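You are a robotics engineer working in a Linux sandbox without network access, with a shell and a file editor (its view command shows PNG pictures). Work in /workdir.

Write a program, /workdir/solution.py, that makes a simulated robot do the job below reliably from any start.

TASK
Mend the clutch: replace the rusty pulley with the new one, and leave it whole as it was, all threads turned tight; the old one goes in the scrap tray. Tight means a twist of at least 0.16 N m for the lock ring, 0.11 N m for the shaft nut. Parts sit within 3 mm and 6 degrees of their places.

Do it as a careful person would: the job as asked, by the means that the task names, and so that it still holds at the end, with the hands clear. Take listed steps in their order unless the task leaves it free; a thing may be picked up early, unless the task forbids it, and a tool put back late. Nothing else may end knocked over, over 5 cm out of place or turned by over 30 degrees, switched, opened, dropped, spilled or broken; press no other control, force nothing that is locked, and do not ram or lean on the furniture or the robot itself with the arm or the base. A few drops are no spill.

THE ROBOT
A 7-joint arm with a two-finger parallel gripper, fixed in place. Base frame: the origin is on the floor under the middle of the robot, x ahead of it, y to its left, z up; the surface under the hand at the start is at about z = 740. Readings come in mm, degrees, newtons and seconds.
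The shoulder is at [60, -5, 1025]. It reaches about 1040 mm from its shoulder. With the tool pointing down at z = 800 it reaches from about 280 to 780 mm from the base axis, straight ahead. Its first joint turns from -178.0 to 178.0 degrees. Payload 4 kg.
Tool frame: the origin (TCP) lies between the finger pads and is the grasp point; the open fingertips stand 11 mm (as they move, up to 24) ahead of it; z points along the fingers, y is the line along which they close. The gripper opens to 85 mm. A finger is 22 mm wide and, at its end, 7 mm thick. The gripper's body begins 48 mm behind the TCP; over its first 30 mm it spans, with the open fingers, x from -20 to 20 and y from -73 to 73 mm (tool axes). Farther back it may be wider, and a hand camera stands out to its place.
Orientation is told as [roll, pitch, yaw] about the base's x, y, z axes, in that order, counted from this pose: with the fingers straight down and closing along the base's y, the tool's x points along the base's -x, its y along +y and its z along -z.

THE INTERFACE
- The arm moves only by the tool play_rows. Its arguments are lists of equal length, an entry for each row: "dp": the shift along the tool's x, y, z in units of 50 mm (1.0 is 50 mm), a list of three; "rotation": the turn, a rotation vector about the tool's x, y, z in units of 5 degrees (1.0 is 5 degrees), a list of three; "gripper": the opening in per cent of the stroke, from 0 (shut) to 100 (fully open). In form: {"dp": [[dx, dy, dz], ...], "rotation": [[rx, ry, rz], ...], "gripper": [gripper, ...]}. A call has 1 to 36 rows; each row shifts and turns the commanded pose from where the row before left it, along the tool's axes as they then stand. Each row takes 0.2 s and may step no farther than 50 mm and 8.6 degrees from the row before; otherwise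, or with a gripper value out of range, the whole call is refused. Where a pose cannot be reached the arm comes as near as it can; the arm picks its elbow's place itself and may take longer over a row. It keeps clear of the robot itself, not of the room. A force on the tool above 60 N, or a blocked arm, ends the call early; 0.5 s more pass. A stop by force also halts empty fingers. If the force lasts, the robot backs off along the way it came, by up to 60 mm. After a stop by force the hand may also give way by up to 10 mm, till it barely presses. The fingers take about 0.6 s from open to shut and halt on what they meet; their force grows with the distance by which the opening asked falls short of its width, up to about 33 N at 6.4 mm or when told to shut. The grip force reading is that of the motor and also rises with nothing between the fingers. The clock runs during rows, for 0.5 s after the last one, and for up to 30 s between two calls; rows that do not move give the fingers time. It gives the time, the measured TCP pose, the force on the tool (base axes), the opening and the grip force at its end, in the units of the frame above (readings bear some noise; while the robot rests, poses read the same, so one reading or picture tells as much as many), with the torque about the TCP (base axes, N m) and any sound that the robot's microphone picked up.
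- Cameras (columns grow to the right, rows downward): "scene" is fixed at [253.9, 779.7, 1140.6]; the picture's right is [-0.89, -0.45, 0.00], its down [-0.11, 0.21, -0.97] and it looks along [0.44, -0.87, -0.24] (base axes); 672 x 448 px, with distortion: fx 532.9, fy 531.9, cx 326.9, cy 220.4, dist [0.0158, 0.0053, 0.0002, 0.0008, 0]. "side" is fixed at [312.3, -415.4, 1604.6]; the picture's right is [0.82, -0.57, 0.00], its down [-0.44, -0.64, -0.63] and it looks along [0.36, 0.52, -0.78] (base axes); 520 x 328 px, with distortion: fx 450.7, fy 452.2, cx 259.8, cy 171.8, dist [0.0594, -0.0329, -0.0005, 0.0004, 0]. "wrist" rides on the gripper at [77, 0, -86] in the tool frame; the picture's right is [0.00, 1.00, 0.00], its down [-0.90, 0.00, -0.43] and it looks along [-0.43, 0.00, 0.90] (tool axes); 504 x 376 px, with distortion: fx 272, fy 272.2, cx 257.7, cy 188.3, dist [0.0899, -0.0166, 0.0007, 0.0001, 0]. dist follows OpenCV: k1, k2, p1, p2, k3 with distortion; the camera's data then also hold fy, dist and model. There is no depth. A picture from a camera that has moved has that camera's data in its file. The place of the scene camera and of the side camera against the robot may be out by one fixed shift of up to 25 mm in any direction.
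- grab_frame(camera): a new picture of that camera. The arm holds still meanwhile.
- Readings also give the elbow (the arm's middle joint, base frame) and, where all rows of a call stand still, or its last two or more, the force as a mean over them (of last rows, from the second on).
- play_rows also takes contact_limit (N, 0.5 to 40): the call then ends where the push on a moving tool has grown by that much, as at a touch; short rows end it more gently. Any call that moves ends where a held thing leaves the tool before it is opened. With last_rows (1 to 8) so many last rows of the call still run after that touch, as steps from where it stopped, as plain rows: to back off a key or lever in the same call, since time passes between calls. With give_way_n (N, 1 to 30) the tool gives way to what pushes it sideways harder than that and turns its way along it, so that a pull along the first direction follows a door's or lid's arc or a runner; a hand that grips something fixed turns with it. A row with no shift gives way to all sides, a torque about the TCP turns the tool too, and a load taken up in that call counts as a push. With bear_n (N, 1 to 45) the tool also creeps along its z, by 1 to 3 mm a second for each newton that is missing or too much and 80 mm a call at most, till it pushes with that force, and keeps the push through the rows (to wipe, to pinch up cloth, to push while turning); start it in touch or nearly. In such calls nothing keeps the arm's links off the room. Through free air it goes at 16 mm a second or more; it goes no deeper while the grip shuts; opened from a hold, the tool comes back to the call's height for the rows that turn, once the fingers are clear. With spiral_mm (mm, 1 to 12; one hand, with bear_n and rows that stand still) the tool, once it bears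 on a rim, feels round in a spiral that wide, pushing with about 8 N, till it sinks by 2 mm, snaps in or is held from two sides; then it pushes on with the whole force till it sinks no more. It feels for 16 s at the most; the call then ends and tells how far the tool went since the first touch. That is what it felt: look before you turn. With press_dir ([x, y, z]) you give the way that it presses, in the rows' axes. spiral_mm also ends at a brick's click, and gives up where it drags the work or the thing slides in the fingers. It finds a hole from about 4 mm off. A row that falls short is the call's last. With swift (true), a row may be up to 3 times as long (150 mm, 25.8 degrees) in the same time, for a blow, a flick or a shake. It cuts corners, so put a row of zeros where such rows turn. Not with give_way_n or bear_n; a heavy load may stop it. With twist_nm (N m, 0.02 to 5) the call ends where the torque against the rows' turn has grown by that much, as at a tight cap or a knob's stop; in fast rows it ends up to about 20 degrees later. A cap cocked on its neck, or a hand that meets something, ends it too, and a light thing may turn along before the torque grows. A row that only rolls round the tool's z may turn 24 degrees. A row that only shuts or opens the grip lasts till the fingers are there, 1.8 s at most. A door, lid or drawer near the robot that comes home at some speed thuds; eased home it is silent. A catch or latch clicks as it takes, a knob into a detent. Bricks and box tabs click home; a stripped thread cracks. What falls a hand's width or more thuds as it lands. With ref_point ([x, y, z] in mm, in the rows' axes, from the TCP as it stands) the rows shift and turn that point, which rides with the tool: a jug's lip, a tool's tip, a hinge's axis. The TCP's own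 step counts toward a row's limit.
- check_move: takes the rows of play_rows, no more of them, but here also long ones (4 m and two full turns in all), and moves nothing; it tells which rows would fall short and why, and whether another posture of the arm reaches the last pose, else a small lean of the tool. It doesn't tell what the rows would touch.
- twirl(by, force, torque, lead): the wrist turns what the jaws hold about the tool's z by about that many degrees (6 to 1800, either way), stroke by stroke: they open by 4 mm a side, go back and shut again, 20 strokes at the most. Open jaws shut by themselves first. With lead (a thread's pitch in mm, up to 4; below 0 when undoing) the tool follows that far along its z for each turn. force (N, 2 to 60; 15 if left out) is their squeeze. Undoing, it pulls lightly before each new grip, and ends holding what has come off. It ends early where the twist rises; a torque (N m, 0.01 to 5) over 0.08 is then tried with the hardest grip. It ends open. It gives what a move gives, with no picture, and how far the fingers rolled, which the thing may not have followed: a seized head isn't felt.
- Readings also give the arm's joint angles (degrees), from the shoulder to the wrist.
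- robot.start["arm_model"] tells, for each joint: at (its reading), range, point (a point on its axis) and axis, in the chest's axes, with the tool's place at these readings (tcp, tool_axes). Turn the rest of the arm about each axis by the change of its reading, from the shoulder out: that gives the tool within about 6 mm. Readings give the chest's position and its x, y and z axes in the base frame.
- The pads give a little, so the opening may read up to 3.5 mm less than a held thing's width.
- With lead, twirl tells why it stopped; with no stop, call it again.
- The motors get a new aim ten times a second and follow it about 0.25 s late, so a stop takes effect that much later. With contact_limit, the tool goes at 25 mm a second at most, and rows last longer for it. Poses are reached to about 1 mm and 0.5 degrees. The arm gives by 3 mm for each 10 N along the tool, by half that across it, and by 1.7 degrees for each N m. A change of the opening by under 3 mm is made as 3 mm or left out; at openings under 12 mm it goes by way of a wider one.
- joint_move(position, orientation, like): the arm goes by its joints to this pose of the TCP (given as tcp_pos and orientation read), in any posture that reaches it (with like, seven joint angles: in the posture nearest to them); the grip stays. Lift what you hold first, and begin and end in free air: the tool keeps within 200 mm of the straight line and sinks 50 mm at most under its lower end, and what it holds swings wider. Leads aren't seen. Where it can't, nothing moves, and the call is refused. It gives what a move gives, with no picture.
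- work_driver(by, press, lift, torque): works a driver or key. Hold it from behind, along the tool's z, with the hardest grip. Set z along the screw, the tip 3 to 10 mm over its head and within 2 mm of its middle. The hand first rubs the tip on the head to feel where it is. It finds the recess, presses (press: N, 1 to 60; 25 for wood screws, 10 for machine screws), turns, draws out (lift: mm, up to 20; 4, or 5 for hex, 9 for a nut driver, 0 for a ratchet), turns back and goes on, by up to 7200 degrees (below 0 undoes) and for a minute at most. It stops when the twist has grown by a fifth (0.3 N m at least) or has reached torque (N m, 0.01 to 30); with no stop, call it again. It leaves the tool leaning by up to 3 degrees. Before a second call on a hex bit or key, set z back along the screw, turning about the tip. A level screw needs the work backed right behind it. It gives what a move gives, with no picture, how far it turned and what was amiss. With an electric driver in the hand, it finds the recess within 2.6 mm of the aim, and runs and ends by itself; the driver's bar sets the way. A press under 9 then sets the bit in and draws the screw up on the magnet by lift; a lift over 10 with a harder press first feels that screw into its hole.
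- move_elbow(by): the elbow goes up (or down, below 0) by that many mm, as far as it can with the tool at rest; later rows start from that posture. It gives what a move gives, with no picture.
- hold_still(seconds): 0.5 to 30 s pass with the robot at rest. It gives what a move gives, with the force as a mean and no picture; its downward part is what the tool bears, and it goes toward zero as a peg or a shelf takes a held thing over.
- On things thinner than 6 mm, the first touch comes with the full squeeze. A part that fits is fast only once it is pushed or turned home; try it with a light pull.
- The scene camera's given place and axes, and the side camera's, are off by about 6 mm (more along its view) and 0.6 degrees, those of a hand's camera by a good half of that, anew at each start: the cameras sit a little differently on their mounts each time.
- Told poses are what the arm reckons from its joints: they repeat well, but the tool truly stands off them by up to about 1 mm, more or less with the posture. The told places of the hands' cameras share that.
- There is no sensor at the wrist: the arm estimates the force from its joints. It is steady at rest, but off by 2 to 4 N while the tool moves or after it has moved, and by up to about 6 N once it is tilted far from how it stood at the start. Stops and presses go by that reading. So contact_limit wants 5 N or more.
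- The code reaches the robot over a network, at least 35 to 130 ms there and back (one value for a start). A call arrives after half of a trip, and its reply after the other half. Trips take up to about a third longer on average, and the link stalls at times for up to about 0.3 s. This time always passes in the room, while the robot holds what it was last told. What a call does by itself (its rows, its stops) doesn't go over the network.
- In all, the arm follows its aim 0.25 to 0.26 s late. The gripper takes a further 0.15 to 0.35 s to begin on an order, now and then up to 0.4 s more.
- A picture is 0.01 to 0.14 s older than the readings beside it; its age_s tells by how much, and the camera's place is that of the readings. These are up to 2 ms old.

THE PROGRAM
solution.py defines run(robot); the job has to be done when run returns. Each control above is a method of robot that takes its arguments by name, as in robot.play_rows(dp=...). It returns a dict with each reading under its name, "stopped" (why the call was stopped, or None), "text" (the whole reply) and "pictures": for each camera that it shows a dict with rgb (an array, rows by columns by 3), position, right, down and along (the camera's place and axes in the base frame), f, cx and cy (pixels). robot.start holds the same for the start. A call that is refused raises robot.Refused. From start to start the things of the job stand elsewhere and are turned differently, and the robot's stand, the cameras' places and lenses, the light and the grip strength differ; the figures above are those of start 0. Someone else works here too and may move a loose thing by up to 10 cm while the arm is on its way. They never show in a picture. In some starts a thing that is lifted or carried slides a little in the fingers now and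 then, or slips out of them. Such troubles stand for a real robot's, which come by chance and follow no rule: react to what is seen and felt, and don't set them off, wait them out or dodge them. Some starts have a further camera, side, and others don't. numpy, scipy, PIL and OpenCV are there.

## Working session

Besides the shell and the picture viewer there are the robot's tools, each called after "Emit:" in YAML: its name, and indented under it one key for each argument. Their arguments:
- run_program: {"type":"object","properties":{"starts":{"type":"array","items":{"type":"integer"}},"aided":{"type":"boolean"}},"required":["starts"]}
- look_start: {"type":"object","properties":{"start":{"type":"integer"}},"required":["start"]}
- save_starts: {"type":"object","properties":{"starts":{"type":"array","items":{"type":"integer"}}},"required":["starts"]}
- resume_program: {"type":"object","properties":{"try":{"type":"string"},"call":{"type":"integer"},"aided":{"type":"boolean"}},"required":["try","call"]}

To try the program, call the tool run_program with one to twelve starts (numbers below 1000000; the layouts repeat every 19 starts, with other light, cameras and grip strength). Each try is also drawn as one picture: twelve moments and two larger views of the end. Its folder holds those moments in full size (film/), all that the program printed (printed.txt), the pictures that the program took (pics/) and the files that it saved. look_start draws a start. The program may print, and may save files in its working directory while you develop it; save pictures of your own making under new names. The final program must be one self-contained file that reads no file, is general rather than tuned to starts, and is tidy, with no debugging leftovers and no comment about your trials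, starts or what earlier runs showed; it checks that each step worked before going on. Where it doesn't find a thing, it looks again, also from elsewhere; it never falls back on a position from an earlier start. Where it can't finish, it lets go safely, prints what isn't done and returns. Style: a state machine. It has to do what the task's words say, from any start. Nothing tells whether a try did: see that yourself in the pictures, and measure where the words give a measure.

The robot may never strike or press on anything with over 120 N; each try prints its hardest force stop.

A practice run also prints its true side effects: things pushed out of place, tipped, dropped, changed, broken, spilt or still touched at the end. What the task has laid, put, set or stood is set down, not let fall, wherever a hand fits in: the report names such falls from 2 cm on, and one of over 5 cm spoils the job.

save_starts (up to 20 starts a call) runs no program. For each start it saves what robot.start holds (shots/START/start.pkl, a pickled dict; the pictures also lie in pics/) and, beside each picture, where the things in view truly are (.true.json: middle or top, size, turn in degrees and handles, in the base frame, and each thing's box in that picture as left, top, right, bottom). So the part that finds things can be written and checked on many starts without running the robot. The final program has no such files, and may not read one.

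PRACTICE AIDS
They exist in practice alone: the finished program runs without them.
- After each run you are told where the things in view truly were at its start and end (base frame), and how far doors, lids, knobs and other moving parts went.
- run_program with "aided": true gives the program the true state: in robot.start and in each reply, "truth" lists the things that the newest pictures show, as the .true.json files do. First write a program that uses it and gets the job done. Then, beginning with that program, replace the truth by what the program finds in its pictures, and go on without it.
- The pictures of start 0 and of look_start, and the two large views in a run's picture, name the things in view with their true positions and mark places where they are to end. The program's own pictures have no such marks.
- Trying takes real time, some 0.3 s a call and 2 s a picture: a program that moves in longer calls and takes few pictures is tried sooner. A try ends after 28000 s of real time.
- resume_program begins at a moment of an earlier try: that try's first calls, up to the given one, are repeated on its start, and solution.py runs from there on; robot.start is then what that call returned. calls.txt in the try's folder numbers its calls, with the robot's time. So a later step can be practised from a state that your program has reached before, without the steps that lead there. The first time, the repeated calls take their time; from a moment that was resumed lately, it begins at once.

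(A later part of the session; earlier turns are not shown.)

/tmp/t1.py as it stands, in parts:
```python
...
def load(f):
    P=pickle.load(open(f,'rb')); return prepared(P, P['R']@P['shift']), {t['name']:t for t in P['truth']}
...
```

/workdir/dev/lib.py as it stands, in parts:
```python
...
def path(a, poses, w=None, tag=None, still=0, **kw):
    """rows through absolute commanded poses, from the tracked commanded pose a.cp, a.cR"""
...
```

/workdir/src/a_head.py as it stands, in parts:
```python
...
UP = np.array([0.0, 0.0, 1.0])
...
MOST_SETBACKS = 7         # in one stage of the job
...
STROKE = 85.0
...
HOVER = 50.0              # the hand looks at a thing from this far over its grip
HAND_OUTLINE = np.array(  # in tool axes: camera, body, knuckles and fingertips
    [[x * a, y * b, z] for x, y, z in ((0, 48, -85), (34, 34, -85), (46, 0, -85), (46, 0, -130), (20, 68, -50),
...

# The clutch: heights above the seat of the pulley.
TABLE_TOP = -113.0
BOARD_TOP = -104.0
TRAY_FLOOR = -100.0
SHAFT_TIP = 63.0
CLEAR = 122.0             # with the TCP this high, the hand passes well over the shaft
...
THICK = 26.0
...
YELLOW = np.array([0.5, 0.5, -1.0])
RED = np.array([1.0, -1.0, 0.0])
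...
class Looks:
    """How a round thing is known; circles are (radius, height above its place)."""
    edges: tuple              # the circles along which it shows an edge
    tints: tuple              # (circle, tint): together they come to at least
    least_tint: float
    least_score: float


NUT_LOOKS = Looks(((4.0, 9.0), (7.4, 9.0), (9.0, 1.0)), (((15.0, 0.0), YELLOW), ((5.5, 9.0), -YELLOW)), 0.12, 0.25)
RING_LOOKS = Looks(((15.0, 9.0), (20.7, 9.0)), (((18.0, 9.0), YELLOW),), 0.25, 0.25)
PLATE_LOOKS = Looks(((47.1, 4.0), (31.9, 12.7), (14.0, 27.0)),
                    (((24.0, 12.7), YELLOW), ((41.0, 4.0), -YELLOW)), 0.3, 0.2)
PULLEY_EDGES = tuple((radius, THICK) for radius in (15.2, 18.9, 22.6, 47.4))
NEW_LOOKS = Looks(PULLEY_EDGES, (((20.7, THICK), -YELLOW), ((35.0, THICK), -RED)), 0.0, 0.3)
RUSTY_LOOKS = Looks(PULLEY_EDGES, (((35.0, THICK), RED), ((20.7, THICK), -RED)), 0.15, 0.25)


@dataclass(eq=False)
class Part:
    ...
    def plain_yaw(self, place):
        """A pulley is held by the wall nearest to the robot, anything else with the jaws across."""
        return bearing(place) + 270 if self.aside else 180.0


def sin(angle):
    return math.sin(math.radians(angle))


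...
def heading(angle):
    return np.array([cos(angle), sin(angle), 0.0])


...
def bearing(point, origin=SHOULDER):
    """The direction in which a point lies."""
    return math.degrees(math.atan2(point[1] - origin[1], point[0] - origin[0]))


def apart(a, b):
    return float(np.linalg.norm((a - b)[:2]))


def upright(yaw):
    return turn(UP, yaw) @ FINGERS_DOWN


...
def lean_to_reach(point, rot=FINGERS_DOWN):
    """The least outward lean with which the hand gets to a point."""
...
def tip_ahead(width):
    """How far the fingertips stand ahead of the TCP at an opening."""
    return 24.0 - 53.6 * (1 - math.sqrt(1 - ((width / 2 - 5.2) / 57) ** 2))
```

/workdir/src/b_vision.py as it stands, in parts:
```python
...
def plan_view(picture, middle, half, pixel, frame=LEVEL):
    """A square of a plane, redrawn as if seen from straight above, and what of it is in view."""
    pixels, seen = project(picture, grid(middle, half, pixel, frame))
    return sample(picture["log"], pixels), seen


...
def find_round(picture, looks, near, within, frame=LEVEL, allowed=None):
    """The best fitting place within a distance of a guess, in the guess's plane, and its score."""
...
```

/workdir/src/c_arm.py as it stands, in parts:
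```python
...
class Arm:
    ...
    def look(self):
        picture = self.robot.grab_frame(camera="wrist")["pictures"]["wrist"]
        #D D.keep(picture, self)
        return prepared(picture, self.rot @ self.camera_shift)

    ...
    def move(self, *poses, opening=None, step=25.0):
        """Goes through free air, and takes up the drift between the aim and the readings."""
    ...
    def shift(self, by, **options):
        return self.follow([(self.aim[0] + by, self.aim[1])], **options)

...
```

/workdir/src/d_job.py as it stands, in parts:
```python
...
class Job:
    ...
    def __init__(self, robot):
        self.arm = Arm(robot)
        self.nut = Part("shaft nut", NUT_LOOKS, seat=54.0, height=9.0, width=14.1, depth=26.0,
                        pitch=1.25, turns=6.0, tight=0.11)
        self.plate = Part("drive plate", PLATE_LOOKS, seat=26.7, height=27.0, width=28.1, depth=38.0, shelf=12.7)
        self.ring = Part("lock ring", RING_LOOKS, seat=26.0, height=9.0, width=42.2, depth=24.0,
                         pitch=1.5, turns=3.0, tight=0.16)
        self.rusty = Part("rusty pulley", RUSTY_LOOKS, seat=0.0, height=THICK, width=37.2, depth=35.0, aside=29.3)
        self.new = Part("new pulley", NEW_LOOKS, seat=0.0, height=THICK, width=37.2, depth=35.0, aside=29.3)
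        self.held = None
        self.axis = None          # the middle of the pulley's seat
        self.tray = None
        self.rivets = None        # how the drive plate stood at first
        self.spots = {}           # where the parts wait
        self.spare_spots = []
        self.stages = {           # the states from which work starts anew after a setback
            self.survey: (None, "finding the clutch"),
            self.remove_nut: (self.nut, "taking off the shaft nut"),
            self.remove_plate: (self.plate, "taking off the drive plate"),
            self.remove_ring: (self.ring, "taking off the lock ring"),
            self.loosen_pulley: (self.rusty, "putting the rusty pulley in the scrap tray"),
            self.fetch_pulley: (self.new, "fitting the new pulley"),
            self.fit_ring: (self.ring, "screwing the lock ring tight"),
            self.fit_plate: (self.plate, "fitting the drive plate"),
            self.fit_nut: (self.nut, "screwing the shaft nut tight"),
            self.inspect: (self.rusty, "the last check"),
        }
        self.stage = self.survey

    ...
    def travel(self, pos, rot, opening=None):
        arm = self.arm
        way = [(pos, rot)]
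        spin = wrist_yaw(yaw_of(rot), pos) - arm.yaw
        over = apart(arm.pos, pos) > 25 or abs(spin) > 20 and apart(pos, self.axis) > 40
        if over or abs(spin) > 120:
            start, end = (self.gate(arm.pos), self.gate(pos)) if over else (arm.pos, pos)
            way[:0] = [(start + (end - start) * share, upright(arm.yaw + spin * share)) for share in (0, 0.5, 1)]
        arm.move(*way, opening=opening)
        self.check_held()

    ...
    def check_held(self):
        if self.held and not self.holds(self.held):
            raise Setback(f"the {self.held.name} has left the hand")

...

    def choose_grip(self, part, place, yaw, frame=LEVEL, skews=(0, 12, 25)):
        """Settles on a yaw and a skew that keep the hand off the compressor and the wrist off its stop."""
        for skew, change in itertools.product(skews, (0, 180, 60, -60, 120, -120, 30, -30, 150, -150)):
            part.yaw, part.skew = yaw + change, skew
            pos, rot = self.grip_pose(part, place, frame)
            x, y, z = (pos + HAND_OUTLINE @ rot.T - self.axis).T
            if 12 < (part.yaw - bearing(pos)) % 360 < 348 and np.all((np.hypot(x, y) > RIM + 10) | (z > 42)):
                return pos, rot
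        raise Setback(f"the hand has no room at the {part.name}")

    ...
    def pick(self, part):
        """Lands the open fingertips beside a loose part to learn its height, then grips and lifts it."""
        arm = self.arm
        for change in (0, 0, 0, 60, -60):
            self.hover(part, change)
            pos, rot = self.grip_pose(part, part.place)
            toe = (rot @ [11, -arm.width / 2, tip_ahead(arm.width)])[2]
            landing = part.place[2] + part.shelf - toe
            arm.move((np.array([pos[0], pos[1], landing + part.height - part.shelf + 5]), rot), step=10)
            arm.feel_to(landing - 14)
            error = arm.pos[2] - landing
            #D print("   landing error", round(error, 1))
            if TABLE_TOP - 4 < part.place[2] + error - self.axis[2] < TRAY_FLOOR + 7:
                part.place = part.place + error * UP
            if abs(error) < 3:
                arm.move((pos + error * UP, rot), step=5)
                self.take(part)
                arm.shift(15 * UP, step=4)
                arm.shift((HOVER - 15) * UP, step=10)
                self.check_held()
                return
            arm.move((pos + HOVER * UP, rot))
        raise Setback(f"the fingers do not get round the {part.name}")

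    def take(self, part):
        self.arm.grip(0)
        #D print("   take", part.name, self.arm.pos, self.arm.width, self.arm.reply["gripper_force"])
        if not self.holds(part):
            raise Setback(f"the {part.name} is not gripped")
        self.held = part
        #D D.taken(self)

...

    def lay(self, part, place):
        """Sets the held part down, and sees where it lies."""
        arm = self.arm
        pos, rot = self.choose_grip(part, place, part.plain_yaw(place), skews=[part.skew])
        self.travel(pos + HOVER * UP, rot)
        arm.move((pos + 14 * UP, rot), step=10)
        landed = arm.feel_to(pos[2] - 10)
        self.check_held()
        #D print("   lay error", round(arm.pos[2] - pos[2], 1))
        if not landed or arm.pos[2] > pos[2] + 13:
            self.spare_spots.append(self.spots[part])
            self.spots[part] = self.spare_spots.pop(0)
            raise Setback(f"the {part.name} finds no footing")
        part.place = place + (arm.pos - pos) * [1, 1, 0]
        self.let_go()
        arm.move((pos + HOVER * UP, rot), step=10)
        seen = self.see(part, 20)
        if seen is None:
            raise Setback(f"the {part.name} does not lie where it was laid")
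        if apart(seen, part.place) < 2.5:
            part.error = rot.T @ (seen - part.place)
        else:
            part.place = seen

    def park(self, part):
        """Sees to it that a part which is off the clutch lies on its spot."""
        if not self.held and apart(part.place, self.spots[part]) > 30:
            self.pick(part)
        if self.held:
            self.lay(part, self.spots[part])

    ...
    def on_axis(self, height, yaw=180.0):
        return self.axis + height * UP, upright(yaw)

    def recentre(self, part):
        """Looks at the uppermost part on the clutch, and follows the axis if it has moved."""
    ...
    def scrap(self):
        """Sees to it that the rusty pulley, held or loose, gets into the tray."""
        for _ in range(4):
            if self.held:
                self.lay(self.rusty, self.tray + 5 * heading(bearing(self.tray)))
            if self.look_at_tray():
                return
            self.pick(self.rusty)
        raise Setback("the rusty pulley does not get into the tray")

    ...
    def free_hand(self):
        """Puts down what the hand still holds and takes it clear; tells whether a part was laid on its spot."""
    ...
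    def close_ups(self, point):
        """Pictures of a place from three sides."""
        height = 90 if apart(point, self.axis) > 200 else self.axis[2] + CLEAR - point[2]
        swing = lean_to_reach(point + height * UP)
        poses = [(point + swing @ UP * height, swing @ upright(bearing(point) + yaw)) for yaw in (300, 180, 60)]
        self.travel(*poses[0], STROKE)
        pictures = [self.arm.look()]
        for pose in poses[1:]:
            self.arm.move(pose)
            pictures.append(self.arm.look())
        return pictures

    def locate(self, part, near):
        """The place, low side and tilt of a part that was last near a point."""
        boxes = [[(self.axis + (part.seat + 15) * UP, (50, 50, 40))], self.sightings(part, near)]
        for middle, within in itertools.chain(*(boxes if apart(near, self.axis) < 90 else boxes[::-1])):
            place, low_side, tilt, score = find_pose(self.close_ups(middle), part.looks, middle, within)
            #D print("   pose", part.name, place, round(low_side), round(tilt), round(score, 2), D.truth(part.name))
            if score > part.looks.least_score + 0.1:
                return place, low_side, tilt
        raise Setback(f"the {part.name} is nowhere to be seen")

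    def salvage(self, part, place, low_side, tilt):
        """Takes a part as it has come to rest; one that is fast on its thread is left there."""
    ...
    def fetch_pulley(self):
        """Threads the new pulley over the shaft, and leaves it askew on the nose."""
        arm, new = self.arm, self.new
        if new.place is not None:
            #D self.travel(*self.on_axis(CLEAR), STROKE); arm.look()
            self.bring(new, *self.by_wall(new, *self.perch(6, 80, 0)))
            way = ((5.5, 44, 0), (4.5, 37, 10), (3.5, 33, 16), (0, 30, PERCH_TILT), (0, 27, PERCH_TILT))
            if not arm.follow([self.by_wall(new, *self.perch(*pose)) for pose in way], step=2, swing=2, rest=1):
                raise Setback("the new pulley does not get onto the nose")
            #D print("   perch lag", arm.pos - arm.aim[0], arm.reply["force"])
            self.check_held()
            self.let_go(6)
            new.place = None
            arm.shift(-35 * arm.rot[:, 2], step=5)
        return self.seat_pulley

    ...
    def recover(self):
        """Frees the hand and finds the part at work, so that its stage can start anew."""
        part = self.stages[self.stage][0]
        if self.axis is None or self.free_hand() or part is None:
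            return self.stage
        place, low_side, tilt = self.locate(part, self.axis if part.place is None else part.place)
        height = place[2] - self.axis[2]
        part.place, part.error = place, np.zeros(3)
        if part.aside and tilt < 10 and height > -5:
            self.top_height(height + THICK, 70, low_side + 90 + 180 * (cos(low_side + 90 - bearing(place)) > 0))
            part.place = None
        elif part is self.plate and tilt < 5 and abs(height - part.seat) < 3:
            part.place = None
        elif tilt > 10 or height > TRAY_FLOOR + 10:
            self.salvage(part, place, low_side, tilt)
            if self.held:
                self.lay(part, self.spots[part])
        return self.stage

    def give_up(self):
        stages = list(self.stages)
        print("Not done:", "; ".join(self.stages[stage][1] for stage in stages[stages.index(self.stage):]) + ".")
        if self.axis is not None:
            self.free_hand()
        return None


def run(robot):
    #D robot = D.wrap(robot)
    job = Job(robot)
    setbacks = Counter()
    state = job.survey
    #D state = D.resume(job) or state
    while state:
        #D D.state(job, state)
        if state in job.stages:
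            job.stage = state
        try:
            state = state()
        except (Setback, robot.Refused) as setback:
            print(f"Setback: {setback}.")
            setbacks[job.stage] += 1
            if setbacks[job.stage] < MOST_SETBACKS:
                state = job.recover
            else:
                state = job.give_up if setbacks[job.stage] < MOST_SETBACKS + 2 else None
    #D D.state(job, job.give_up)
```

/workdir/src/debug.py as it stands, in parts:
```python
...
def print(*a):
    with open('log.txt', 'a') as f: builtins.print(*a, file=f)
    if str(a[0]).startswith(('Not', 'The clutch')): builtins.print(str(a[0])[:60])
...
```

```bash
cd /workdir; cat src/debug.py src/mk.py; cat /tmp/t1.py; cat /tmp/dr.py; cat /tmp/c3.py; ls runs | tail -5; nproc
```

```text
import pickle, base64, json
np.set_printoptions(precision=1, suppress=True, linewidth=200)
import builtins
def print(*a):
    with open('log.txt', 'a') as f: builtins.print(*a, file=f)
    if str(a[0]).startswith(('Not', 'The clutch')): builtins.print(str(a[0])[:60])
class Proxy:
    def __init__(s, r): s.r = r; s.start = r.start; s.Refused = r.Refused
    def __getattr__(s, k):
        f = getattr(s.r, k)
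        def g(**kw):
            if k == 'play_rows' and D.armed is not None:
                kw = dict(kw, gripper=list(kw['gripper']))
                for i, dp in enumerate(kw['dp']):
                    if np.linalg.norm(dp) > 0.01: D.armed[0] -= 1
                    if D.armed[0] < 0:
                        w = min(100, (D.armed[1] + 7) / 0.85); D.armed = None; D.dropping = True
                        kw = {**kw, 'dp': kw['dp'][:i + 2] + [[0, 0, 0]] * 3, 'rotation': kw['rotation'][:i + 2] + [[0, 0, 0]] * 3}
                        n = len(kw['dp']); kw['gripper'] = (kw['gripper'][:max(i - 1, 0)] + [w] * 40)[:n - 1] + [0]
                        for key in ('dp', 'rotation', 'gripper'): kw[key] = kw[key][-36:]
                        break
            rep = f(**kw)
            if D.dropping:
                D.dropping = False; D.calls += 2
                rep = dict(f(dp=[[0, 0, 0]] * 4, rotation=[[0, 0, 0]] * 4, gripper=[0] * 4), stopped='the held thing left the tool (INJECTED)')
                print('   INJECT', rep['tcp_pos'], D.truth(D.part)); D.calls -= 1
            pass; D.calls += 1; D.time = rep.get('time_s', D.time)
            for t in rep.get('truth') or []: D.T[t['name']] = t
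            known = ('stopped','mean force','time_s','tcp_pos','orientation','force:','ft_torque','gripper_width','gripper_force','elbow','chest','joint angles','truth','joints allow','fingers rolled','strokes','picture','camera')
            if k != 'grab_frame':
                for l in rep['text'].split('\n'):
                    if l and not l.startswith(known): print('      >', D.calls, l[:200])
            return rep
        return g
class D:
    armed = None; dropping = False; DROP = 0; part = ''; dropped = set(); SEED = 0
    @staticmethod
    def taken(job):
        key = (job.stage.__name__)
        D.armed = None
        if not D.DROP or key in D.dropped and not D.pending == key: return
        rng = np.random.default_rng(int(abs(job.axis[0] * 1e3 + job.arm.pos[1] * 1e5)) + D.SEED + D.calls)
        if key not in D.dropped:
            D.dropped.add(key); D.left = [int(rng.integers(*D.ROWS.get(key, (3, 45)))), job.held.width] if rng.random() < D.DROP and key in D.ROWS else [-1, 0]; D.pending = key
        if D.left[0] >= 0: D.armed = D.left; D.part = job.held.name
    pending = None
    ROWS = dict(remove_nut=(13, 36), remove_plate=(12, 40), remove_ring=(13, 45), loosen_pulley=(3, 40), fetch_pulley=(6, 55), fit_ring=(6, 32), fit_plate=(6, 40), fit_nut=(6, 34))
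    calls = 0; time = 0; T = {}; n = 0; SAVED = None; name = ''; HOOK = True
    @staticmethod
    def wrap(r):
        D.robot = Proxy(r); D.aided = 'truth' in r.start
        return D.robot
    @staticmethod
    def keep(P, arm):
        D.n += 1
        pickle.dump(dict(P, tcp=arm.pos, R=arm.rot, shift=arm.camera_shift, truth=list(D.T.values()), w=arm.width), open(f'p{D.calls:03d}_{D.name}.pkl', 'wb'))
    @staticmethod
    def truth(*names, grab=True):
        if not D.aided: return ''
        if grab: D.robot.grab_frame(camera='scene')
        return ' | '.join(f"{n.split()[0][:5]} {[int(x) for x in t.get('centre', t.get('top', []))]} y{t.get('yaw', 0):.0f} t{t.get('tilt')}" for n, t in D.T.items() if (n in names if names else n.split()[-1] in ('pulley', 'plate', 'nut', 'ring', 'compressor', 'tray')))
    @staticmethod
    def hook(h):
        a = h.arm; s = h.stance; F = np.array(a.reply['force']); o, u = h.tip
        print(f"      h{D.calls} cmd {s['out']:.1f} {s['up']:.1f} sl {s['slope']:.1f} sd {s['side']:.0f} g {a.opening:.0f} | {o:.1f} {u:.1f} sl {-math.degrees(math.asin(a.rot[2,2])):.1f} P {-F @ heading(s['side']):.1f} T {F @ heading(s['side'] + 90):.1f} Fz {F[2]:.1f} M {np.array(a.reply['ft_torque']) @ heading(s['side'] + 90):.2f} w {a.width} gf {a.reply['gripper_force']} el {a.reply['elbow'][2]:.0f} |", D.truth('rusty pulley' if D.name.startswith('loosen') else 'new pulley', 'small compressor') if D.HOOK else '')
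    @staticmethod
    def state(job, st):
        D.name = st.__name__; t = D.truth()
        print(f"== {D.name} call {D.calls} t={D.time} axis {job.axis} {t}")
        parts = {k: {f: getattr(v, f) for f in ('place', 'yaw', 'error', 'undone', 'skew')} for k, v in vars(job).items() if isinstance(v, Part) and k not in ('pulley', 'held')}
        key = {getattr(job, k): k for k in parts}
        S = dict(name=D.name, calls=D.calls, parts=parts, spots={key[p]: v for p, v in job.spots.items()}, held=key.get(job.held), stage=job.stage.__name__, aim=job.arm.aim, opening=job.arm.opening, shift=job.arm.camera_shift,
                 rest={k: v for k, v in vars(job).items() if k not in parts and k not in ('arm', 'spots', 'held', 'pulley', 'stages') and not callable(v) and k != 'setbacks'})
        pickle.dump(S, open(f's{D.calls:03d}_{D.name}.pkl', 'wb'))
    @staticmethod
    def resume(job):
        if not D.SAVED: return None
        S = pickle.loads(base64.b64decode(D.SAVED)); D.calls = S['calls']
        for k, v in S['parts'].items():
            for f, x in v.items(): setattr(getattr(job, k), f, x)
        for k, v in S['rest'].items(): setattr(job, k, v)
        job.spots = {getattr(job, k): v for k, v in S['spots'].items()}; job.held = getattr(job, S['held']) if S['held'] else None
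        job.stage = getattr(job, S['stage'])
        job.arm.aim = S['aim']; job.arm.opening = S['opening']; job.arm.camera_shift = S['shift']
        return getattr(job, S['name'])
import sys, re, base64
src = ''.join(open(f'/workdir/src/{f}.py').read() for f in ('a_head', 'b_vision', 'c_arm', 'd_job'))
if 'final' in sys.argv:
    src = ''.join(l for l in src.splitlines(True) if not l.lstrip().startswith('#D '))
else:
    src = re.sub(r'(?m)^(\s*)#D ', r'\1', src) + open('/workdir/src/debug.py').read()
    for a in sys.argv[1:]:
        if a.endswith('.pkl'): src += f"\nD.SAVED = {base64.b64encode(open(a,'rb').read())!r}\n"
        if a.startswith('drop'): src += f"\nD.DROP = {a[4:]}\n"
        if a == 'nohook': src += "\nD.HOOK = False\n"
        if a.endswith('.py'): src += open(a).read()
open('/workdir/solution.py', 'w').write(src); compile(src, 's', 'exec')
import glob, pickle, time, sys
exec(open('/workdir/src/a_head.py').read()+open('/workdir/src/b_vision.py').read())
np.set_printoptions(precision=1, suppress=True)
def load(f):
    P=pickle.load(open(f,'rb')); return prepared(P, P['R']@P['shift']), {t['name']:t for t in P['truth']}
if __name__=='__main__':
  tiles=[]
  for d in sorted(glob.glob('/workdir/runs/044*'))[:8]:
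    f=sorted(glob.glob(d+'/p*_remove_plate.pkl'))[0]
    P,T=load(f)
    c=np.array(T['drive plate']['centre'],float); c[2]=880
    pl,sc=find_round(P,PLATE_LOOKS,c,5)
    print(d[-8:], rivet_angle(P,pl), round(sc,2))
    tiles.append(np.clip(np.exp(plan_view(P,pl+5*UP,110,0.5)[0])-20,0,255).astype(np.uint8))
  cv2.imwrite('/tmp/v.png',np.vstack([np.hstack(tiles[:4]),np.hstack(tiles[4:])])[...,::-1])
  for d in sorted(glob.glob('/workdir/runs/044*'))[:4]:
    fs=sorted(glob.glob(d+'/p*_scrap_pulley.pkl'))
    P,T=load(fs[1]); c=np.array(T['rusty pulley']['centre'],float)
    t=time.time(); r=find_pose([P],RUSTY_LOOKS,np.array([c[0]+5,c[1]-10,871.]),[55,55,25]); 
    print(r[0]+lean(r[1],-r[2])@UP*13, np.round(r[1:],2), T['rusty pulley']['centre'],T['rusty pulley'].get('tilt'), round(bearing(c)+100), round(time.time()-t,1))
import sys,re,glob
for d in sorted(glob.glob(f'/workdir/runs/{sys.argv[1]}*')):
    ax=None; out=[]; L=open(d+'/log.txt').read().split('\n'); st=''
    for i,l in enumerate(L):
        m=re.match(r'== (\w+) call (\d+) .*axis \[ *([-\d.]+) +([-\d.]+) +([-\d.]+)',l)
        if m:
            ax=[float(x) for x in m.groups()[2:]]
            if m[1]!='recover': st=m[1]
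        m=re.match(r' +INJECT \[([-\d.]+), ([-\d.]+), ([-\d.]+)\] (\w+) \[([-\d]+), ([-\d]+), ([-\d]+)\] y\S+ t(\S+)',l)
        if m:
            h=[round(float(m[k+1])-ax[k]) for k in range(3)]; p=[round(float(m[k+5])-ax[k]) for k in range(3)]
            out.append(f'  {st:14s} hand {h} -> {p} t{m[8]}')
    print(d.split('/')[-1]); print('\n'.join(out))
import sys; sys.path.insert(0,'/tmp')
from t1 import *
tiles=[]
BARE=Looks(((41.0,16.0),(15.0,32.0),(6.0,50.0)),(((34.0,16.0),RED),),0.0,0.25)
for d in sorted(glob.glob('/workdir/runs/046*')):
    fs=sorted(glob.glob(d+'/p*_fetch_pulley.pkl'))
    if not fs: continue
    P,T=load(fs[0]); c=np.array(T['small compressor']['centre'],float); c[2]=853.3
    pl,sc=find_round(P,BARE,c+[7,-9,0],110); print(pl-c,round(sc,2))
    tiles.append(np.clip(np.exp(plan_view(P,c+16*UP,140,0.45)[0])-20,0,255).astype(np.uint8))
cv2.imwrite('/tmp/v.png',np.hstack(tiles[:3])[...,::-1])
046_start2
046_start3
046_start6
046_start8
046_start9
2
```

```bash
cd /workdir; cat > /tmp/c3.py <<'EOF'
import sys; sys.path.insert(0,'/tmp')
from t1 import *
tiles=[]
for edges in [((41.0,16.0),(29.0,16.0),(15.0,32.0)),((41.0,16.0),(15.0,32.0)),((41.5,16.0),(15.0,32.0),(47.5,-2)),((41.0,16.0),(28.0,16.0),(15.0,32.0),(6.0,50.0))]:
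  BARE=Looks(edges,(),0.0,0.25)
  out=[]
  for d in sorted(glob.glob('/workdir/runs/046*')):
    fs=sorted(glob.glob(d+'/p*_fetch_pulley.pkl'))
    if not fs: continue
    P,T=load(fs[0]); c=np.array(T['small compressor']['centre'],float); c[2]=853.3
    pl,sc=find_round(P,BARE,c+[7,-9,0],110); out.append(f'{(pl-c)[:2]} {sc:.2f} ({(P["tcp"]-pl)[:2]})')
    if len(tiles)<4: tiles.append(np.clip(np.exp(plan_view(P,c+16*UP,140,0.45)[0])-20,0,255).astype(np.uint8))
  print(edges); print('  '+'\n  '.join(out))
cv2.imwrite('/tmp/v.png',np.hstack(tiles[:4])[...,::-1])
EOF
python3 /tmp/c3.py
```

```text
((41.0, 16.0), (29.0, 16.0), (15.0, 32.0))
  [ 0.1 -0.6] 0.54 ([0.7 0.4])
  [0. 0.] 0.57 ([-0.4  1.1])
  [ 0.2 -0.2] 0.54 ([ 3.4 -7.2])
  [ 0.6 -0.2] 0.56 ([-0.3 -0.5])
  [-0.3 -0.8] 0.57 ([0.6 0.7])
  [0.2 0.3] 0.53 ([1.  1.5])
((41.0, 16.0), (15.0, 32.0))
  [ 0.9 -0.6] 0.54 ([-0.1  0.4])
  [0.4 0. ] 0.57 ([-0.8  1.1])
  [ 0.2 -0.2] 0.52 ([ 3.4 -7.2])
  [ 1.  -0.2] 0.57 ([-0.7 -0.5])
  [ 0.1 -0.4] 0.55 ([0.2 0.3])
  [1.  0.3] 0.52 ([0.2 1.5])
((41.5, 16.0), (15.0, 32.0), (47.5, -2))
  [ 0.9 -0.6] 0.39 ([-0.1  0.4])
  [0.4 0. ] 0.42 ([-0.8  1.1])
  [-1.8  0.6] 0.39 ([ 5.4 -8. ])
  [ 1.  -0.2] 0.41 ([-0.7 -0.5])
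  [ 0.1 -0.8] 0.41 ([0.2 0.7])
  [0.6 0.3] 0.39 ([0.6 1.5])
((41.0, 16.0), (28.0, 16.0), (15.0, 32.0), (6.0, 50.0))
  [ 0.5 -0.6] 0.46 ([0.3 0.4])
  [0.4 0. ] 0.50 ([-0.8  1.1])
  [0.6 0.2] 0.42 ([ 3.  -7.6])
  [ 1.  -0.2] 0.48 ([-0.7 -0.5])
  [ 0.1 -0.4] 0.45 ([0.2 0.3])
  [1.  0.3] 0.44 ([0.2 1.5])
```

View /tmp/v.png

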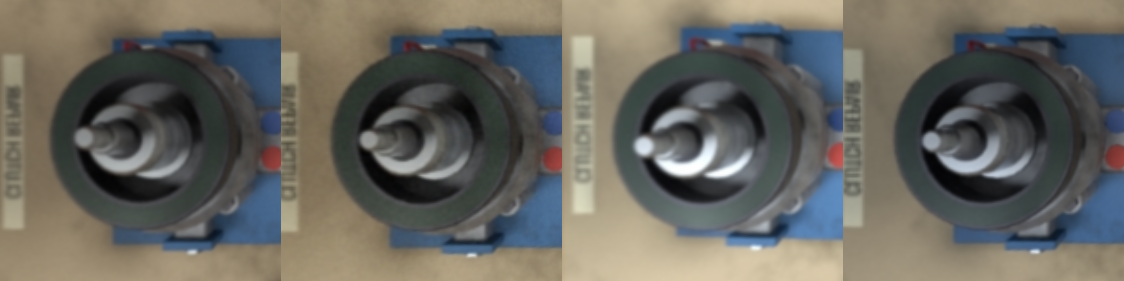

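```bash
cd /workdir; for s in 3 9 0 2; do echo "## $s"; grep -E "^   (INJECT|sighting|pose|landing|see shaft)|^Setback|^== recover" runs/046_start$s/log.txt | awk '/INJECT.*shaft/{f=1} f' | cut -c1-170 | tail -n +1 | grep -v "^== recover" | tail -16; done
```

```text
## 3
   pose shaft nut [659.6  79.7 894.9] -15 13 0.27 shaft [587, 52, 753] y-59 t0
   sighting shaft nut [602.2  11.1 749.1] 0.23
   pose shaft nut [602.8  12.  750.7] -125 20 0.19 shaft [587, 52, 753] y-59 t0
   sighting shaft nut [647.6 146.7 749.1] 0.17
   pose shaft nut [662.6 150.4 774.1] 151 13 0.16 shaft [587, 52, 753] y-59 t0
   sighting shaft nut [718.   97.4 749.1] 0.29
   pose shaft nut [712.4 107.5 774.1] -86 13 0.12 shaft [587, 52, 753] y-59 t0
   sighting shaft nut [723.5  83.5 749.1] 0.46
   pose shaft nut [719.3  79.2 751. ] -79 11 0.18 shaft [587, 52, 753] y-59 t0
   sighting shaft nut [587.  109.2 749.1] 0.35
   pose shaft nut [602.   96.4 771.3] -165 14 0.06 shaft [587, 52, 753] y-59 t0
   sighting shaft nut [369.4 427.2 749.1] 0.21
   pose shaft nut [360.2 437.2 743.3] 74 21 0.01 shaft [587, 52, 753] y-59 t0
   sighting shaft nut [637.7  17.1 749.1] 0.22
   pose shaft nut [636.4  15.  767.8] -28 9 0.12 shaft [587, 52, 753] y-59 t0
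Setback: the shaft nut is nowhere to be seen.
## 9
   sighting shaft nut [649.5  95.5 749.5] 0.3
   pose shaft nut [664.5  80.5 757.1] 175 19 0.09 shaft [586, 34, 753] y-135 t0
   sighting shaft nut [ 314.6 -122.3  749.5] 0.24
   pose shaft nut [ 299.6 -121.   774.5] 174 27 0.01 shaft [586, 34, 753] y-135 t0
   sighting shaft nut [423.2   8.4 749.5] 0.23
   pose shaft nut [430.8   3.9 737.1] 7 27 0.01 shaft [586, 34, 753] y-135 t0
   sighting shaft nut [ 425.1 -254.6  749.5] 0.23
   pose shaft nut [ 425.1 -246.3  768.3] -42 34 0.01 shaft [586, 34, 753] y-135 t0
   sighting shaft nut [588.   58.6 749.5] 0.35
   pose shaft nut [602.7  43.6 768.6] -101 27 0.1 shaft [586, 34, 753] y-135 t0
   sighting shaft nut [314.3  78.1 749.5] 0.23
   pose shaft nut [307.6  63.1 771.6] -47 15 0.01 shaft [586, 34, 753] y-135 t0
   sighting shaft nut [ 315.8 -322.5  749.5] 0.21
   pose shaft nut [ 309.3 -335.8  772.5] 42 34 0.01 shaft [586, 34, 753] y-135 t0
   pose shaft nut [661.8  30.  894.7] 110 12 0.25 shaft [586, 34, 753] y-135 t0
Setback: the shaft nut is nowhere to be seen.
## 0
   pose shaft nut [578.5  33.4 745.5] -22 14 0.6 shaft [581, 33, 753] y-130 t0
Setback: the hand has no room at the shaft nut.
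   pose shaft nut [661.5  30.8 892.4] -172 12 0.24 shaft [581, 33, 753] y-130 t0
   sighting shaft nut [649.3  95.2 748.5] 0.33
   pose shaft nut [660.7  82.4 770.6] 141 28 0.08 shaft [581, 33, 753] y-130 t0
   sighting shaft nut [ 326.8 -125.7  748.5] 0.24
   pose shaft nut [ 326.  -122.6  768.6] 68 28 0.0 shaft [581, 33, 753] y-130 t0
   sighting shaft nut [580.6  32.3 748.5] 0.54
   pose shaft nut [579.   33.1 744.8] 16 8 0.5 shaft [581, 33, 753] y-130 t0
   see shaft nut [582.5  33.1 744.8] 0.69
   see shaft nut [583.4  32.5 744.8] 0.61
   landing error 9.2
   see shaft nut [576.4  36.7 754.1] 0.65
   see shaft nut [576.7  36.7 754.1] 0.69
   landing error -0.5
Setback: the shaft nut is not gripped.
## 2
   pose shaft nut [625.3 -16.6 746.6] 55 2 0.66 shaft [627, -16, 753] y-148 t0
   see shaft nut [627.  -17.  746.6] 0.69
   landing error 7.8
   see shaft nut [622.7 -14.  754.4] 0.69
   see shaft nut [622.1 -13.7 754.4] 0.69
   landing error -5.1
   see shaft nut [625.3 -15.6 749.3] 0.71
   see shaft nut [625.3 -16.  749.3] 0.7
   landing error 4.6
   see shaft nut [622.1 -17.3 753.8] 0.68
   see shaft nut [621.7 -17.6 753.8] 0.69
   landing error -4.5
   see shaft nut [625.  -15.7 749.4] 0.69
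   see shaft nut [625.3 -16.  749.4] 0.71
   landing error 4.6
Setback: the fingers do not get round the shaft nut.
```

```bash
cd /workdir; cat > /tmp/n1.py <<'EOF'
import sys; sys.path.insert(0,'/tmp')
from t1 import *
tiles=[]
for s,(nx,ny) in ((3,(587,52)),(9,(586,34))):
    d=f'/workdir/runs/046_start{s}'
    fs=sorted(glob.glob(d+'/p*_recover.pkl'), key=lambda f:int(f.split('/')[-1][1:].split('_')[0]))
    row=[]
    for f in fs[::-1]:
        P,T=load(f)
        if P['tcp'][2]<1010: continue
        c=np.array([nx,ny,749.])
        pl,sc=find_round(P,NUT_LOOKS,c,6)
        sc2=find_round(P,Looks(NUT_LOOKS.edges,(),0,0),c,6)[1]
        print(s,f[-16:],P['tcp'],pl-c,round(sc,2),round(sc2,2))
        row.append(cv2.resize(np.clip(np.exp(plan_view(P,c,60,1.0)[0])-20,0,255).astype(np.uint8),None,fx=1.5,fy=1.5))
        if len(row)==7: break
    tiles.append(np.hstack(row))
cv2.imwrite('/tmp/v.png',np.vstack(tiles)[...,::-1])
EOF
python3 /tmp/n1.py
```

```text
3 p490_recover.pkl [ 480.7 -119.1 1027.6] [-10.8 -10.8   0. ] 0.0 0.72
3 p480_recover.pkl [ 481.3  279.9 1029.6] [-11.6 -11.6   0. ] 0.0 0.55
3 p471_recover.pkl [ 641.4   80.  1029.7] [-8.8  3.7  0. ] 0.17 0.17
3 p462_recover.pkl [ 590.4  -49.6 1029.1] [-11.8 -11.8   0. ] 0.0 0.78
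3 p453_recover.pkl [ 591.6  210.2 1029.4] [-10.8 -10.8   0. ] 0.0 0.44
3 p444_recover.pkl [ 481.4   79.4 1030.2] [-11.4 -11.4   0. ] 0.0 0.84
3 p435_recover.pkl [ 591.7   79.4 1030.2] [-11.5 -11.5   0. ] 0.0 0.72
9 p482_recover.pkl [ 421.7 -170.2 1028.9] [-11.5 -11.5   0. ] 0.0 0.57
9 p473_recover.pkl [ 421.5  230.4 1029.4] [-11.5 -11.5   0. ] 0.0 0.59
9 p464_recover.pkl [ 642.5   30.5 1030.4] [-8.2 -9.7  0. ] 0.09 0.12
9 p455_recover.pkl [ 532.1  -99.2 1030.5] [-10.5 -10.5   0. ] 0.0 0.63
9 p446_recover.pkl [ 531.6  160.6 1030.3] [-10.5 -10.5   0. ] 0.0 0.41
9 p437_recover.pkl [ 422.    31.  1030.1] [-11.8 -11.8   0. ] 0.0 0.79
9 p428_recover.pkl [ 530.9   30.9 1029.7] [-11.4 -11.4   0. ] 0.0 0.79
```

View /tmp/v.png

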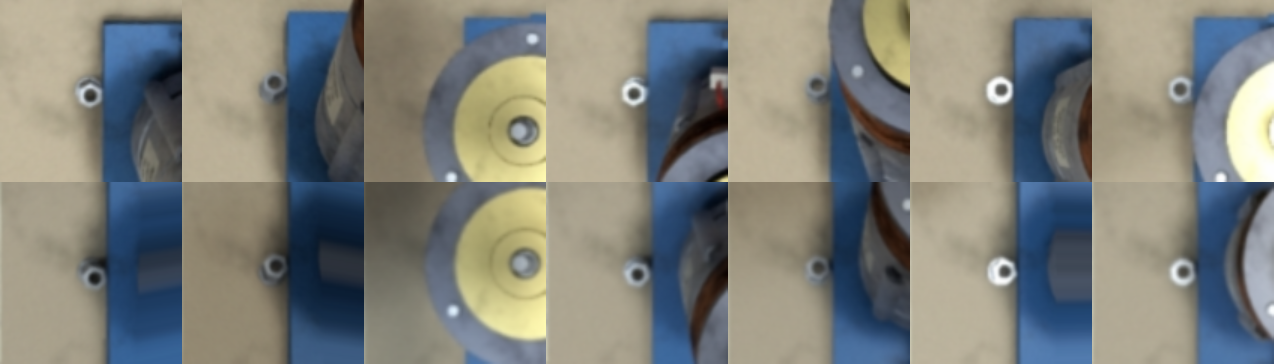

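```bash
cd /workdir; cat > /tmp/n2.py <<'EOF'
import sys; sys.path.insert(0,'/tmp')
from t1 import *
L=Looks(NUT_LOOKS.edges,(),0,0)
for d in sorted(glob.glob('/workdir/runs/046*')):
    fs=sorted(glob.glob(d+'/p*_recover.pkl'), key=lambda f:int(f.split('/')[-1][1:].split('_')[0]))
    out=[]
    for f in fs:
        P,T=load(f)
        if P['tcp'][2]<1010 or 'shaft nut' not in T: continue
        ax=np.array(T['small compressor']['centre'],float)
        nut=np.array(T['shaft nut']['centre'],float)
        mid=np.array([P['tcp'][0]+39,P['tcp'][1],749.])
        def al(pl, excl):
            a=pl-ax
            ok=(np.hypot(a[...,0],a[...,1])>53)&(a[...,0]<150)
            b=pl-nut
            return ok&((np.hypot(b[...,0],b[...,1])>14)==excl)
        pf,sf=find_round(P,L,mid,190,allowed=lambda p:al(p,True))
        pt,st=find_round(P,L,mid,190,allowed=lambda p:al(p,False))
        out.append(f'{st:.2f}/{sf:.2f}{"" if sf<0.4 else (pf-ax)[:2].round()}')
    print(d[-8:],' '.join(out[:14]))
EOF
python3 /tmp/n2.py
```

```text
6_start0 0.76/0.29 0.71/0.24 0.56/0.41[ 4. 68.] 0.78/0.31 0.74/0.24 0.56/0.39 0.78/0.36 0.75/0.25 0.54/0.39 0.81/0.38 0.77/0.25 0.82/0.37 0.74/0.25 0.57/0.38
6_start1 0.74/0.53[-128.  -70.] 0.55/0.34
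_start11 0.45/0.71[-232.   -4.] 0.00/0.47[ -2. -66.] -0.00/0.76[-246. -119.] 0.54/0.31
_start12 0.83/0.25 -0.00/0.34 -0.00/0.32 -0.00/0.49[59. -4.] -0.00/0.47[60.  6.] -0.00/0.35 -0.00/0.54[ 3. 63.] -0.00/0.51[  8. -64.] -0.00/0.34 -0.00/0.34 -0.00/0.49[58. -4.] -0.00/0.45[61. 31.] -0.00/0.34 -0.00/0.53[ 2. 63.]
_start13 0.82/0.41[ 4. 61.] 0.83/0.66[-175.  -89.] -0.00/0.49[ -1. -66.] 0.80/0.63[-170.  -81.]
_start16 0.79/0.64[-123.  -64.] 0.85/0.59[-120.  -63.] 0.56/0.42[-122.  -67.] 0.71/0.56[-124.  -60.] 0.00/0.62[-124.  -64.] 0.56/0.23 0.00/0.58[-122.  -58.] 0.76/0.64[-123.  -64.] 0.82/0.59[-120.  -63.] 0.56/0.43[-123.  -67.] 0.75/0.59[-124.  -60.] 0.00/0.62[-125.  -65.] 0.58/0.23 0.00/0.55[-123.  -58.]
_start18 0.82/0.28 0.81/0.34 0.86/0.37 0.58/0.32 0.77/0.43[  6. -66.] 0.00/0.46[-22. -48.] 0.55/0.30 0.00/0.45[-174.  -98.] 0.81/0.34 0.85/0.36 0.57/0.33 0.79/0.44[  6. -66.] 0.00/0.41[-22. -50.] 0.55/0.32
6_start2 0.83/0.24 0.82/0.30 0.78/0.33 0.84/0.37 0.83/0.33 0.81/0.32
6_start3 0.73/0.35 0.84/0.41[ 3. 62.] 0.43/0.43[63. -5.] 0.79/0.46[62.  4.] 0.15/0.34 -0.00/0.38 0.72/0.41[  6. -64.] 0.75/0.35 0.83/0.40[ 3. 61.] 0.47/0.45[63. -4.] 0.77/0.46[62.  4.] 0.16/0.34 -0.00/0.45[ 7. 64.] 0.70/0.42[  6. -64.]
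6_start6 0.00/0.50[ -1. -68.] 0.59/0.44[ 32. -77.] 0.79/0.38 0.81/0.36
6_start8 0.80/0.42[ 2. 63.] 0.77/0.67[-234. -116.] -0.00/0.51[ -2. -66.] -0.00/0.57[-3. 65.] 0.47/0.33
6_start9 0.82/0.29 0.80/0.25 0.47/0.41[ 4. 69.] 0.62/0.37 0.14/0.36 0.09/0.25 0.26/0.22 0.80/0.31 0.81/0.24 0.44/0.39 0.58/0.35 0.13/0.34 0.12/0.25 0.25/0.21
```

```bash
cd /workdir; cp -r src /tmp/src_v3; python3 - <<'EOF'
import re
def sub(path, old, new, count=1):
    s=open(path).read()
    assert s.count(old)>=1, old
    assert count!=1 or s.count(old)==1, ('multi',old)
    open(path,'w').write(s.replace(old,new))
A='src/a_head.py'; J='src/d_job.py'
sub(A,'''    edges: tuple              # the circles along which it shows an edge
    tints: tuple              # (circle, tint): together they come to at least
    least_tint: float
    least_score: float


NUT_LOOKS = Looks(((4.0, 9.0), (7.4, 9.0), (9.0, 1.0)), (((15.0, 0.0), YELLOW), ((5.5, 9.0), -YELLOW)), 0.12, 0.25)
RING_LOOKS = Looks(((15.0, 9.0), (20.7, 9.0)), (((18.0, 9.0), YELLOW),), 0.25, 0.25)
PLATE_LOOKS = Looks(((47.1, 4.0), (31.9, 12.7), (14.0, 27.0)),
                    (((24.0, 12.7), YELLOW), ((41.0, 4.0), -YELLOW)), 0.3, 0.2)
PULLEY_EDGES = tuple((radius, THICK) for radius in (15.2, 18.9, 22.6, 47.4))
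NEW_LOOKS = Looks(PULLEY_EDGES, (((20.7, THICK), -YELLOW), ((35.0, THICK), -RED)), 0.0, 0.3)
RUSTY_LOOKS = Looks(PULLEY_EDGES, (((35.0, THICK), RED), ((20.7, THICK), -RED)), 0.15, 0.25)
''','''    edges: tuple              # the circles along which it shows an edge
    least_score: float
    tints: tuple = ()         # pairs of circle and tint
    least_tint: float = 0.0   # what these have to add up to


NUT_LOOKS = Looks(((4.0, 9.0), (7.4, 9.0), (9.0, 1.0)), 0.3)
RING_LOOKS = Looks(((15.0, 9.0), (20.7, 9.0)), 0.25, (((18.0, 9.0), YELLOW),), 0.25)
PLATE_LOOKS = Looks(((47.1, 4.0), (31.9, 12.7), (14.0, 27.0)), 0.2,
                    (((24.0, 12.7), YELLOW), ((41.0, 4.0), -YELLOW)), 0.3)
PULLEY_EDGES = tuple((radius, THICK) for radius in (15.2, 18.9, 22.6, 47.4))
NEW_LOOKS = Looks(PULLEY_EDGES, 0.3, (((20.7, THICK), -YELLOW), ((35.0, THICK), -RED)))
RUSTY_LOOKS = Looks(PULLEY_EDGES, 0.25, (((35.0, THICK), RED), ((20.7, THICK), -RED)), 0.15)
NOSE_LOOKS = Looks(((41.0, 16.0), (29.0, 16.0), (15.0, 32.0)), 0.35)
''')
sub(A,'''# The clutch: heights above the seat of the pulley.
''','''BOARD_FRONT = 160.0       # from the clutch to the near edge of the board that it stands on

# The clutch: heights above the seat of the pulley.
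''')
sub(J,'''        self.held = None
        self.axis = None ''','''        self.nose = Part("bare nose", NOSE_LOOKS, seat=0.0, height=SHAFT_TIP, width=30.0, depth=0.0)
        self.held = None
        self.axis = None ''')
sub(J,"abs(spin) > 20 and apart(pos, self.axis) > 40","abs(spin) > 20 and 40 < apart(pos, self.axis) < 200")
sub(J,"skews=(0, 12, 25)","skews=(0, 12, 25, 35)")
sub(J,"(0, 180, 60, -60, 120, -120, 30, -30, 150, -150)","(0, 180, *range(15, 360, 15))")
sub(J,'''        """Lands the open fingertips beside a loose part to learn its height, then grips and lifts it."""
''','''        """Lands the open fingertips beside a loose part, grips and lifts it; tells whether it sits squarely."""
''')
sub(J,'''            if TABLE_TOP - 4 < part.place[2] + error - self.axis[2] < TRAY_FLOOR + 7:
                part.place = part.place + error * UP
            if abs(error) < 3:
                arm.move((pos + error * UP, rot), step=5)
                self.take(part)
                arm.shift(15 * UP, step=4)
                arm.shift((HOVER - 15) * UP, step=10)
                self.check_held()
                return
            arm.move((pos + HOVER * UP, rot))
''','''            if -3 < error < 7:
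                spare = part.depth - tip_ahead(part.width) - part.shelf
                arm.move((pos + (error if error < 3 else max(error - spare + 0.7, 0)) * UP, rot), step=5)
                self.take(part)
                arm.shift(15 * UP, step=4)
                arm.shift((HOVER - 15) * UP, step=10)
                self.check_held()
                return error < 3 and not part.skew
            if TABLE_TOP - 4 < part.place[2] + error - self.axis[2] < TRAY_FLOOR + 7:
                part.place = part.place + error * UP
            arm.move((pos + HOVER * UP, rot))
''')
sub(J,'''    def lay(self, part, place):
        """Sets the held part down, and sees where it lies."""
        arm = self.arm
        pos, rot = self.choose_grip(part, place, part.plain_yaw(place), skews=[part.skew])
        self.travel(pos + HOVER * UP, rot)
        arm.move((pos + 14 * UP, rot), step=10)
''','''    def lay(self, part, place, way_in=None):
        """Sets the held part down, and sees where it lies; from a way in, it is carried there low."""
        arm, was_centred = self.arm, part.place is None
        pos, rot = self.choose_grip(part, place, part.plain_yaw(place), skews=[part.skew])
        if way_in is None:
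            self.travel(pos + HOVER * UP, rot)
        else:
            self.travel(pos + way_in - place + OVER_RIM * UP, rot)
            arm.move((pos + OVER_RIM * UP, rot))
        arm.move((pos + 14 * UP, rot), step=10)
''')
sub(J,'''        if apart(seen, part.place) < 2.5:
            part.error = rot.T @ (seen - part.place)
        else:
            part.place = seen
''','''        if was_centred and apart(seen, part.place) < 2.5:
            part.error = rot.T @ (seen - part.place)
        else:
            part.place = seen
''')
sub(A,'''HAND_OUTLINE =''','''OVER_RIM = 42.0           # a pulley is carried into the tray this far over its floor
HAND_OUTLINE =''')
sub(J,'''            self.pick(part)
            if not part.skew:
                self.travel(pos, rot)''','''            if self.pick(part):
                self.travel(pos, rot)''')
sub(J,'''                self.lay(self.rusty, self.tray + 5 * heading(bearing(self.tray)))
''','''                way_in = self.tray + [-135, 0, 0] + 0.6 * (self.axis - self.tray) * [1, 1, 0]
                self.lay(self.rusty, self.tray + 5 * heading(bearing(self.tray)), way_in)
''')
sub(J,'''        """Pictures of a place from three sides."""
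        height = 90 if apart(point, self.axis) > 200 else self.axis[2] + CLEAR - point[2]
        swing = lean_to_reach(point + height * UP)
        poses = [(point + swing @ UP * height, swing @ upright(bearing(point) + yaw)) for yaw in (300, 180, 60)]
        self.travel(*poses[0], STROKE)
        pictures = [self.arm.look()]
        for pose in poses[1:]:
            self.arm.move(pose)
            pictures.append(self.arm.look())
        return pictures
''','''        """Pictures of a place from three sides, chosen so that the compressor does not hide it."""
        off_axis = apart(point, self.axis)
        height = 90 if off_axis > 200 else self.axis[2] + CLEAR - point[2]
        swing = lean_to_reach(point + height * UP)
        middle, spread = 180, 115
        if 20 < off_axis < 130:
            middle, spread = np.clip((bearing(point, self.axis) + 180 - bearing(point)) % 360, 75, 285), 60
        pictures = []
        for yaw in (middle + spread, middle, middle - spread):
            self.travel(point + swing @ UP * height, swing @ upright(bearing(point) + yaw), STROKE)
            pictures.append(self.arm.look())
        return pictures
''')
sub(J,'''            if score > part.looks.least_score + 0.1:
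                return place, low_side, tilt
''','''            inside = apart(place, self.axis) < 10 and place[2] < self.axis[2] + part.seat - 3
            if score > 0.28 and not inside:
                return place, low_side, 0.0 if part is self.nut else tilt
''')
sub(J,'''            #D self.travel(*self.on_axis(CLEAR), STROKE); arm.look()
''','''            self.recentre(self.nose)
''')
sub(J,'''        elif tilt > 10 or height > TRAY_FLOOR + 10:
            self.salvage(part, place, low_side, tilt)
            if self.held:
                self.lay(part, self.spots[part])
        return self.stage
''','''        elif part.radius * sin(tilt) > 7 or height > TRAY_FLOOR + 10:
            self.salvage(part, place, low_side, tilt)
            if self.held:
                self.lay(part, self.spots[part])
        else:
            place[2] = self.axis[2] + (BOARD_TOP if place[0] > self.axis[0] - BOARD_FRONT else TABLE_TOP)
        return self.stage
''')
sub(J,'''        stages = list(self.stages)
        print("Not done:", "; ".join(self.stages[stage][1] for stage in stages[stages.index(self.stage):]) + ".")
        if self.axis is not None:
            self.free_hand()
        return None
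''','''        stages = list(self.stages)
        print("Not done:", "; ".join(self.stages[stage][1] for stage in stages[stages.index(self.stage):]) + ".")
        for _ in range(3 if self.axis is not None else 0):
            try:
                self.free_hand()
                break
            except (Setback, self.arm.robot.Refused) as setback:
                print(f"The hand is not clear yet: {setback}.")
        return None
''')
sub(J,'''            if setbacks[job.stage] < MOST_SETBACKS:
                state = job.recover
            else:
                state = job.give_up if setbacks[job.stage] < MOST_SETBACKS + 2 else None
''','''            state = job.recover if setbacks[job.stage] < MOST_SETBACKS else job.give_up
''')
EOF
grep -h "in hand shaft" runs/04[46]*/log.txt | awk '{print $NF}' | sort -n | uniq -c | head -5; grep -h "   see shaft" runs/04[46]*/log.txt | awk '{print $NF}' | sort -n | uniq -c | head -5;  grep -h "   landing error" runs/04[46]*/log.txt | awk '{printf "%.0f\n", $NF}' | sort -n | uniq -c | tr '\n' ';'; grep -n "Refused" -r /workdir/*.md /workdir/*.txt 2>/dev/null | head
```

```text
      1 0.35
      1 0.37
      3 0.39
      1 0.4
      1 0.41
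      1 0.0
      1 0.37
      1 0.4
      1 0.42
      1 0.46
      9 -5;      3 -4;      1 -3;      1 -2;      3 -1;     12 -0;     36 0;     25 1;      3 2;      3 4;      7 5;      5 8;      1 9;      3 18;      2 25;      2 26;
```

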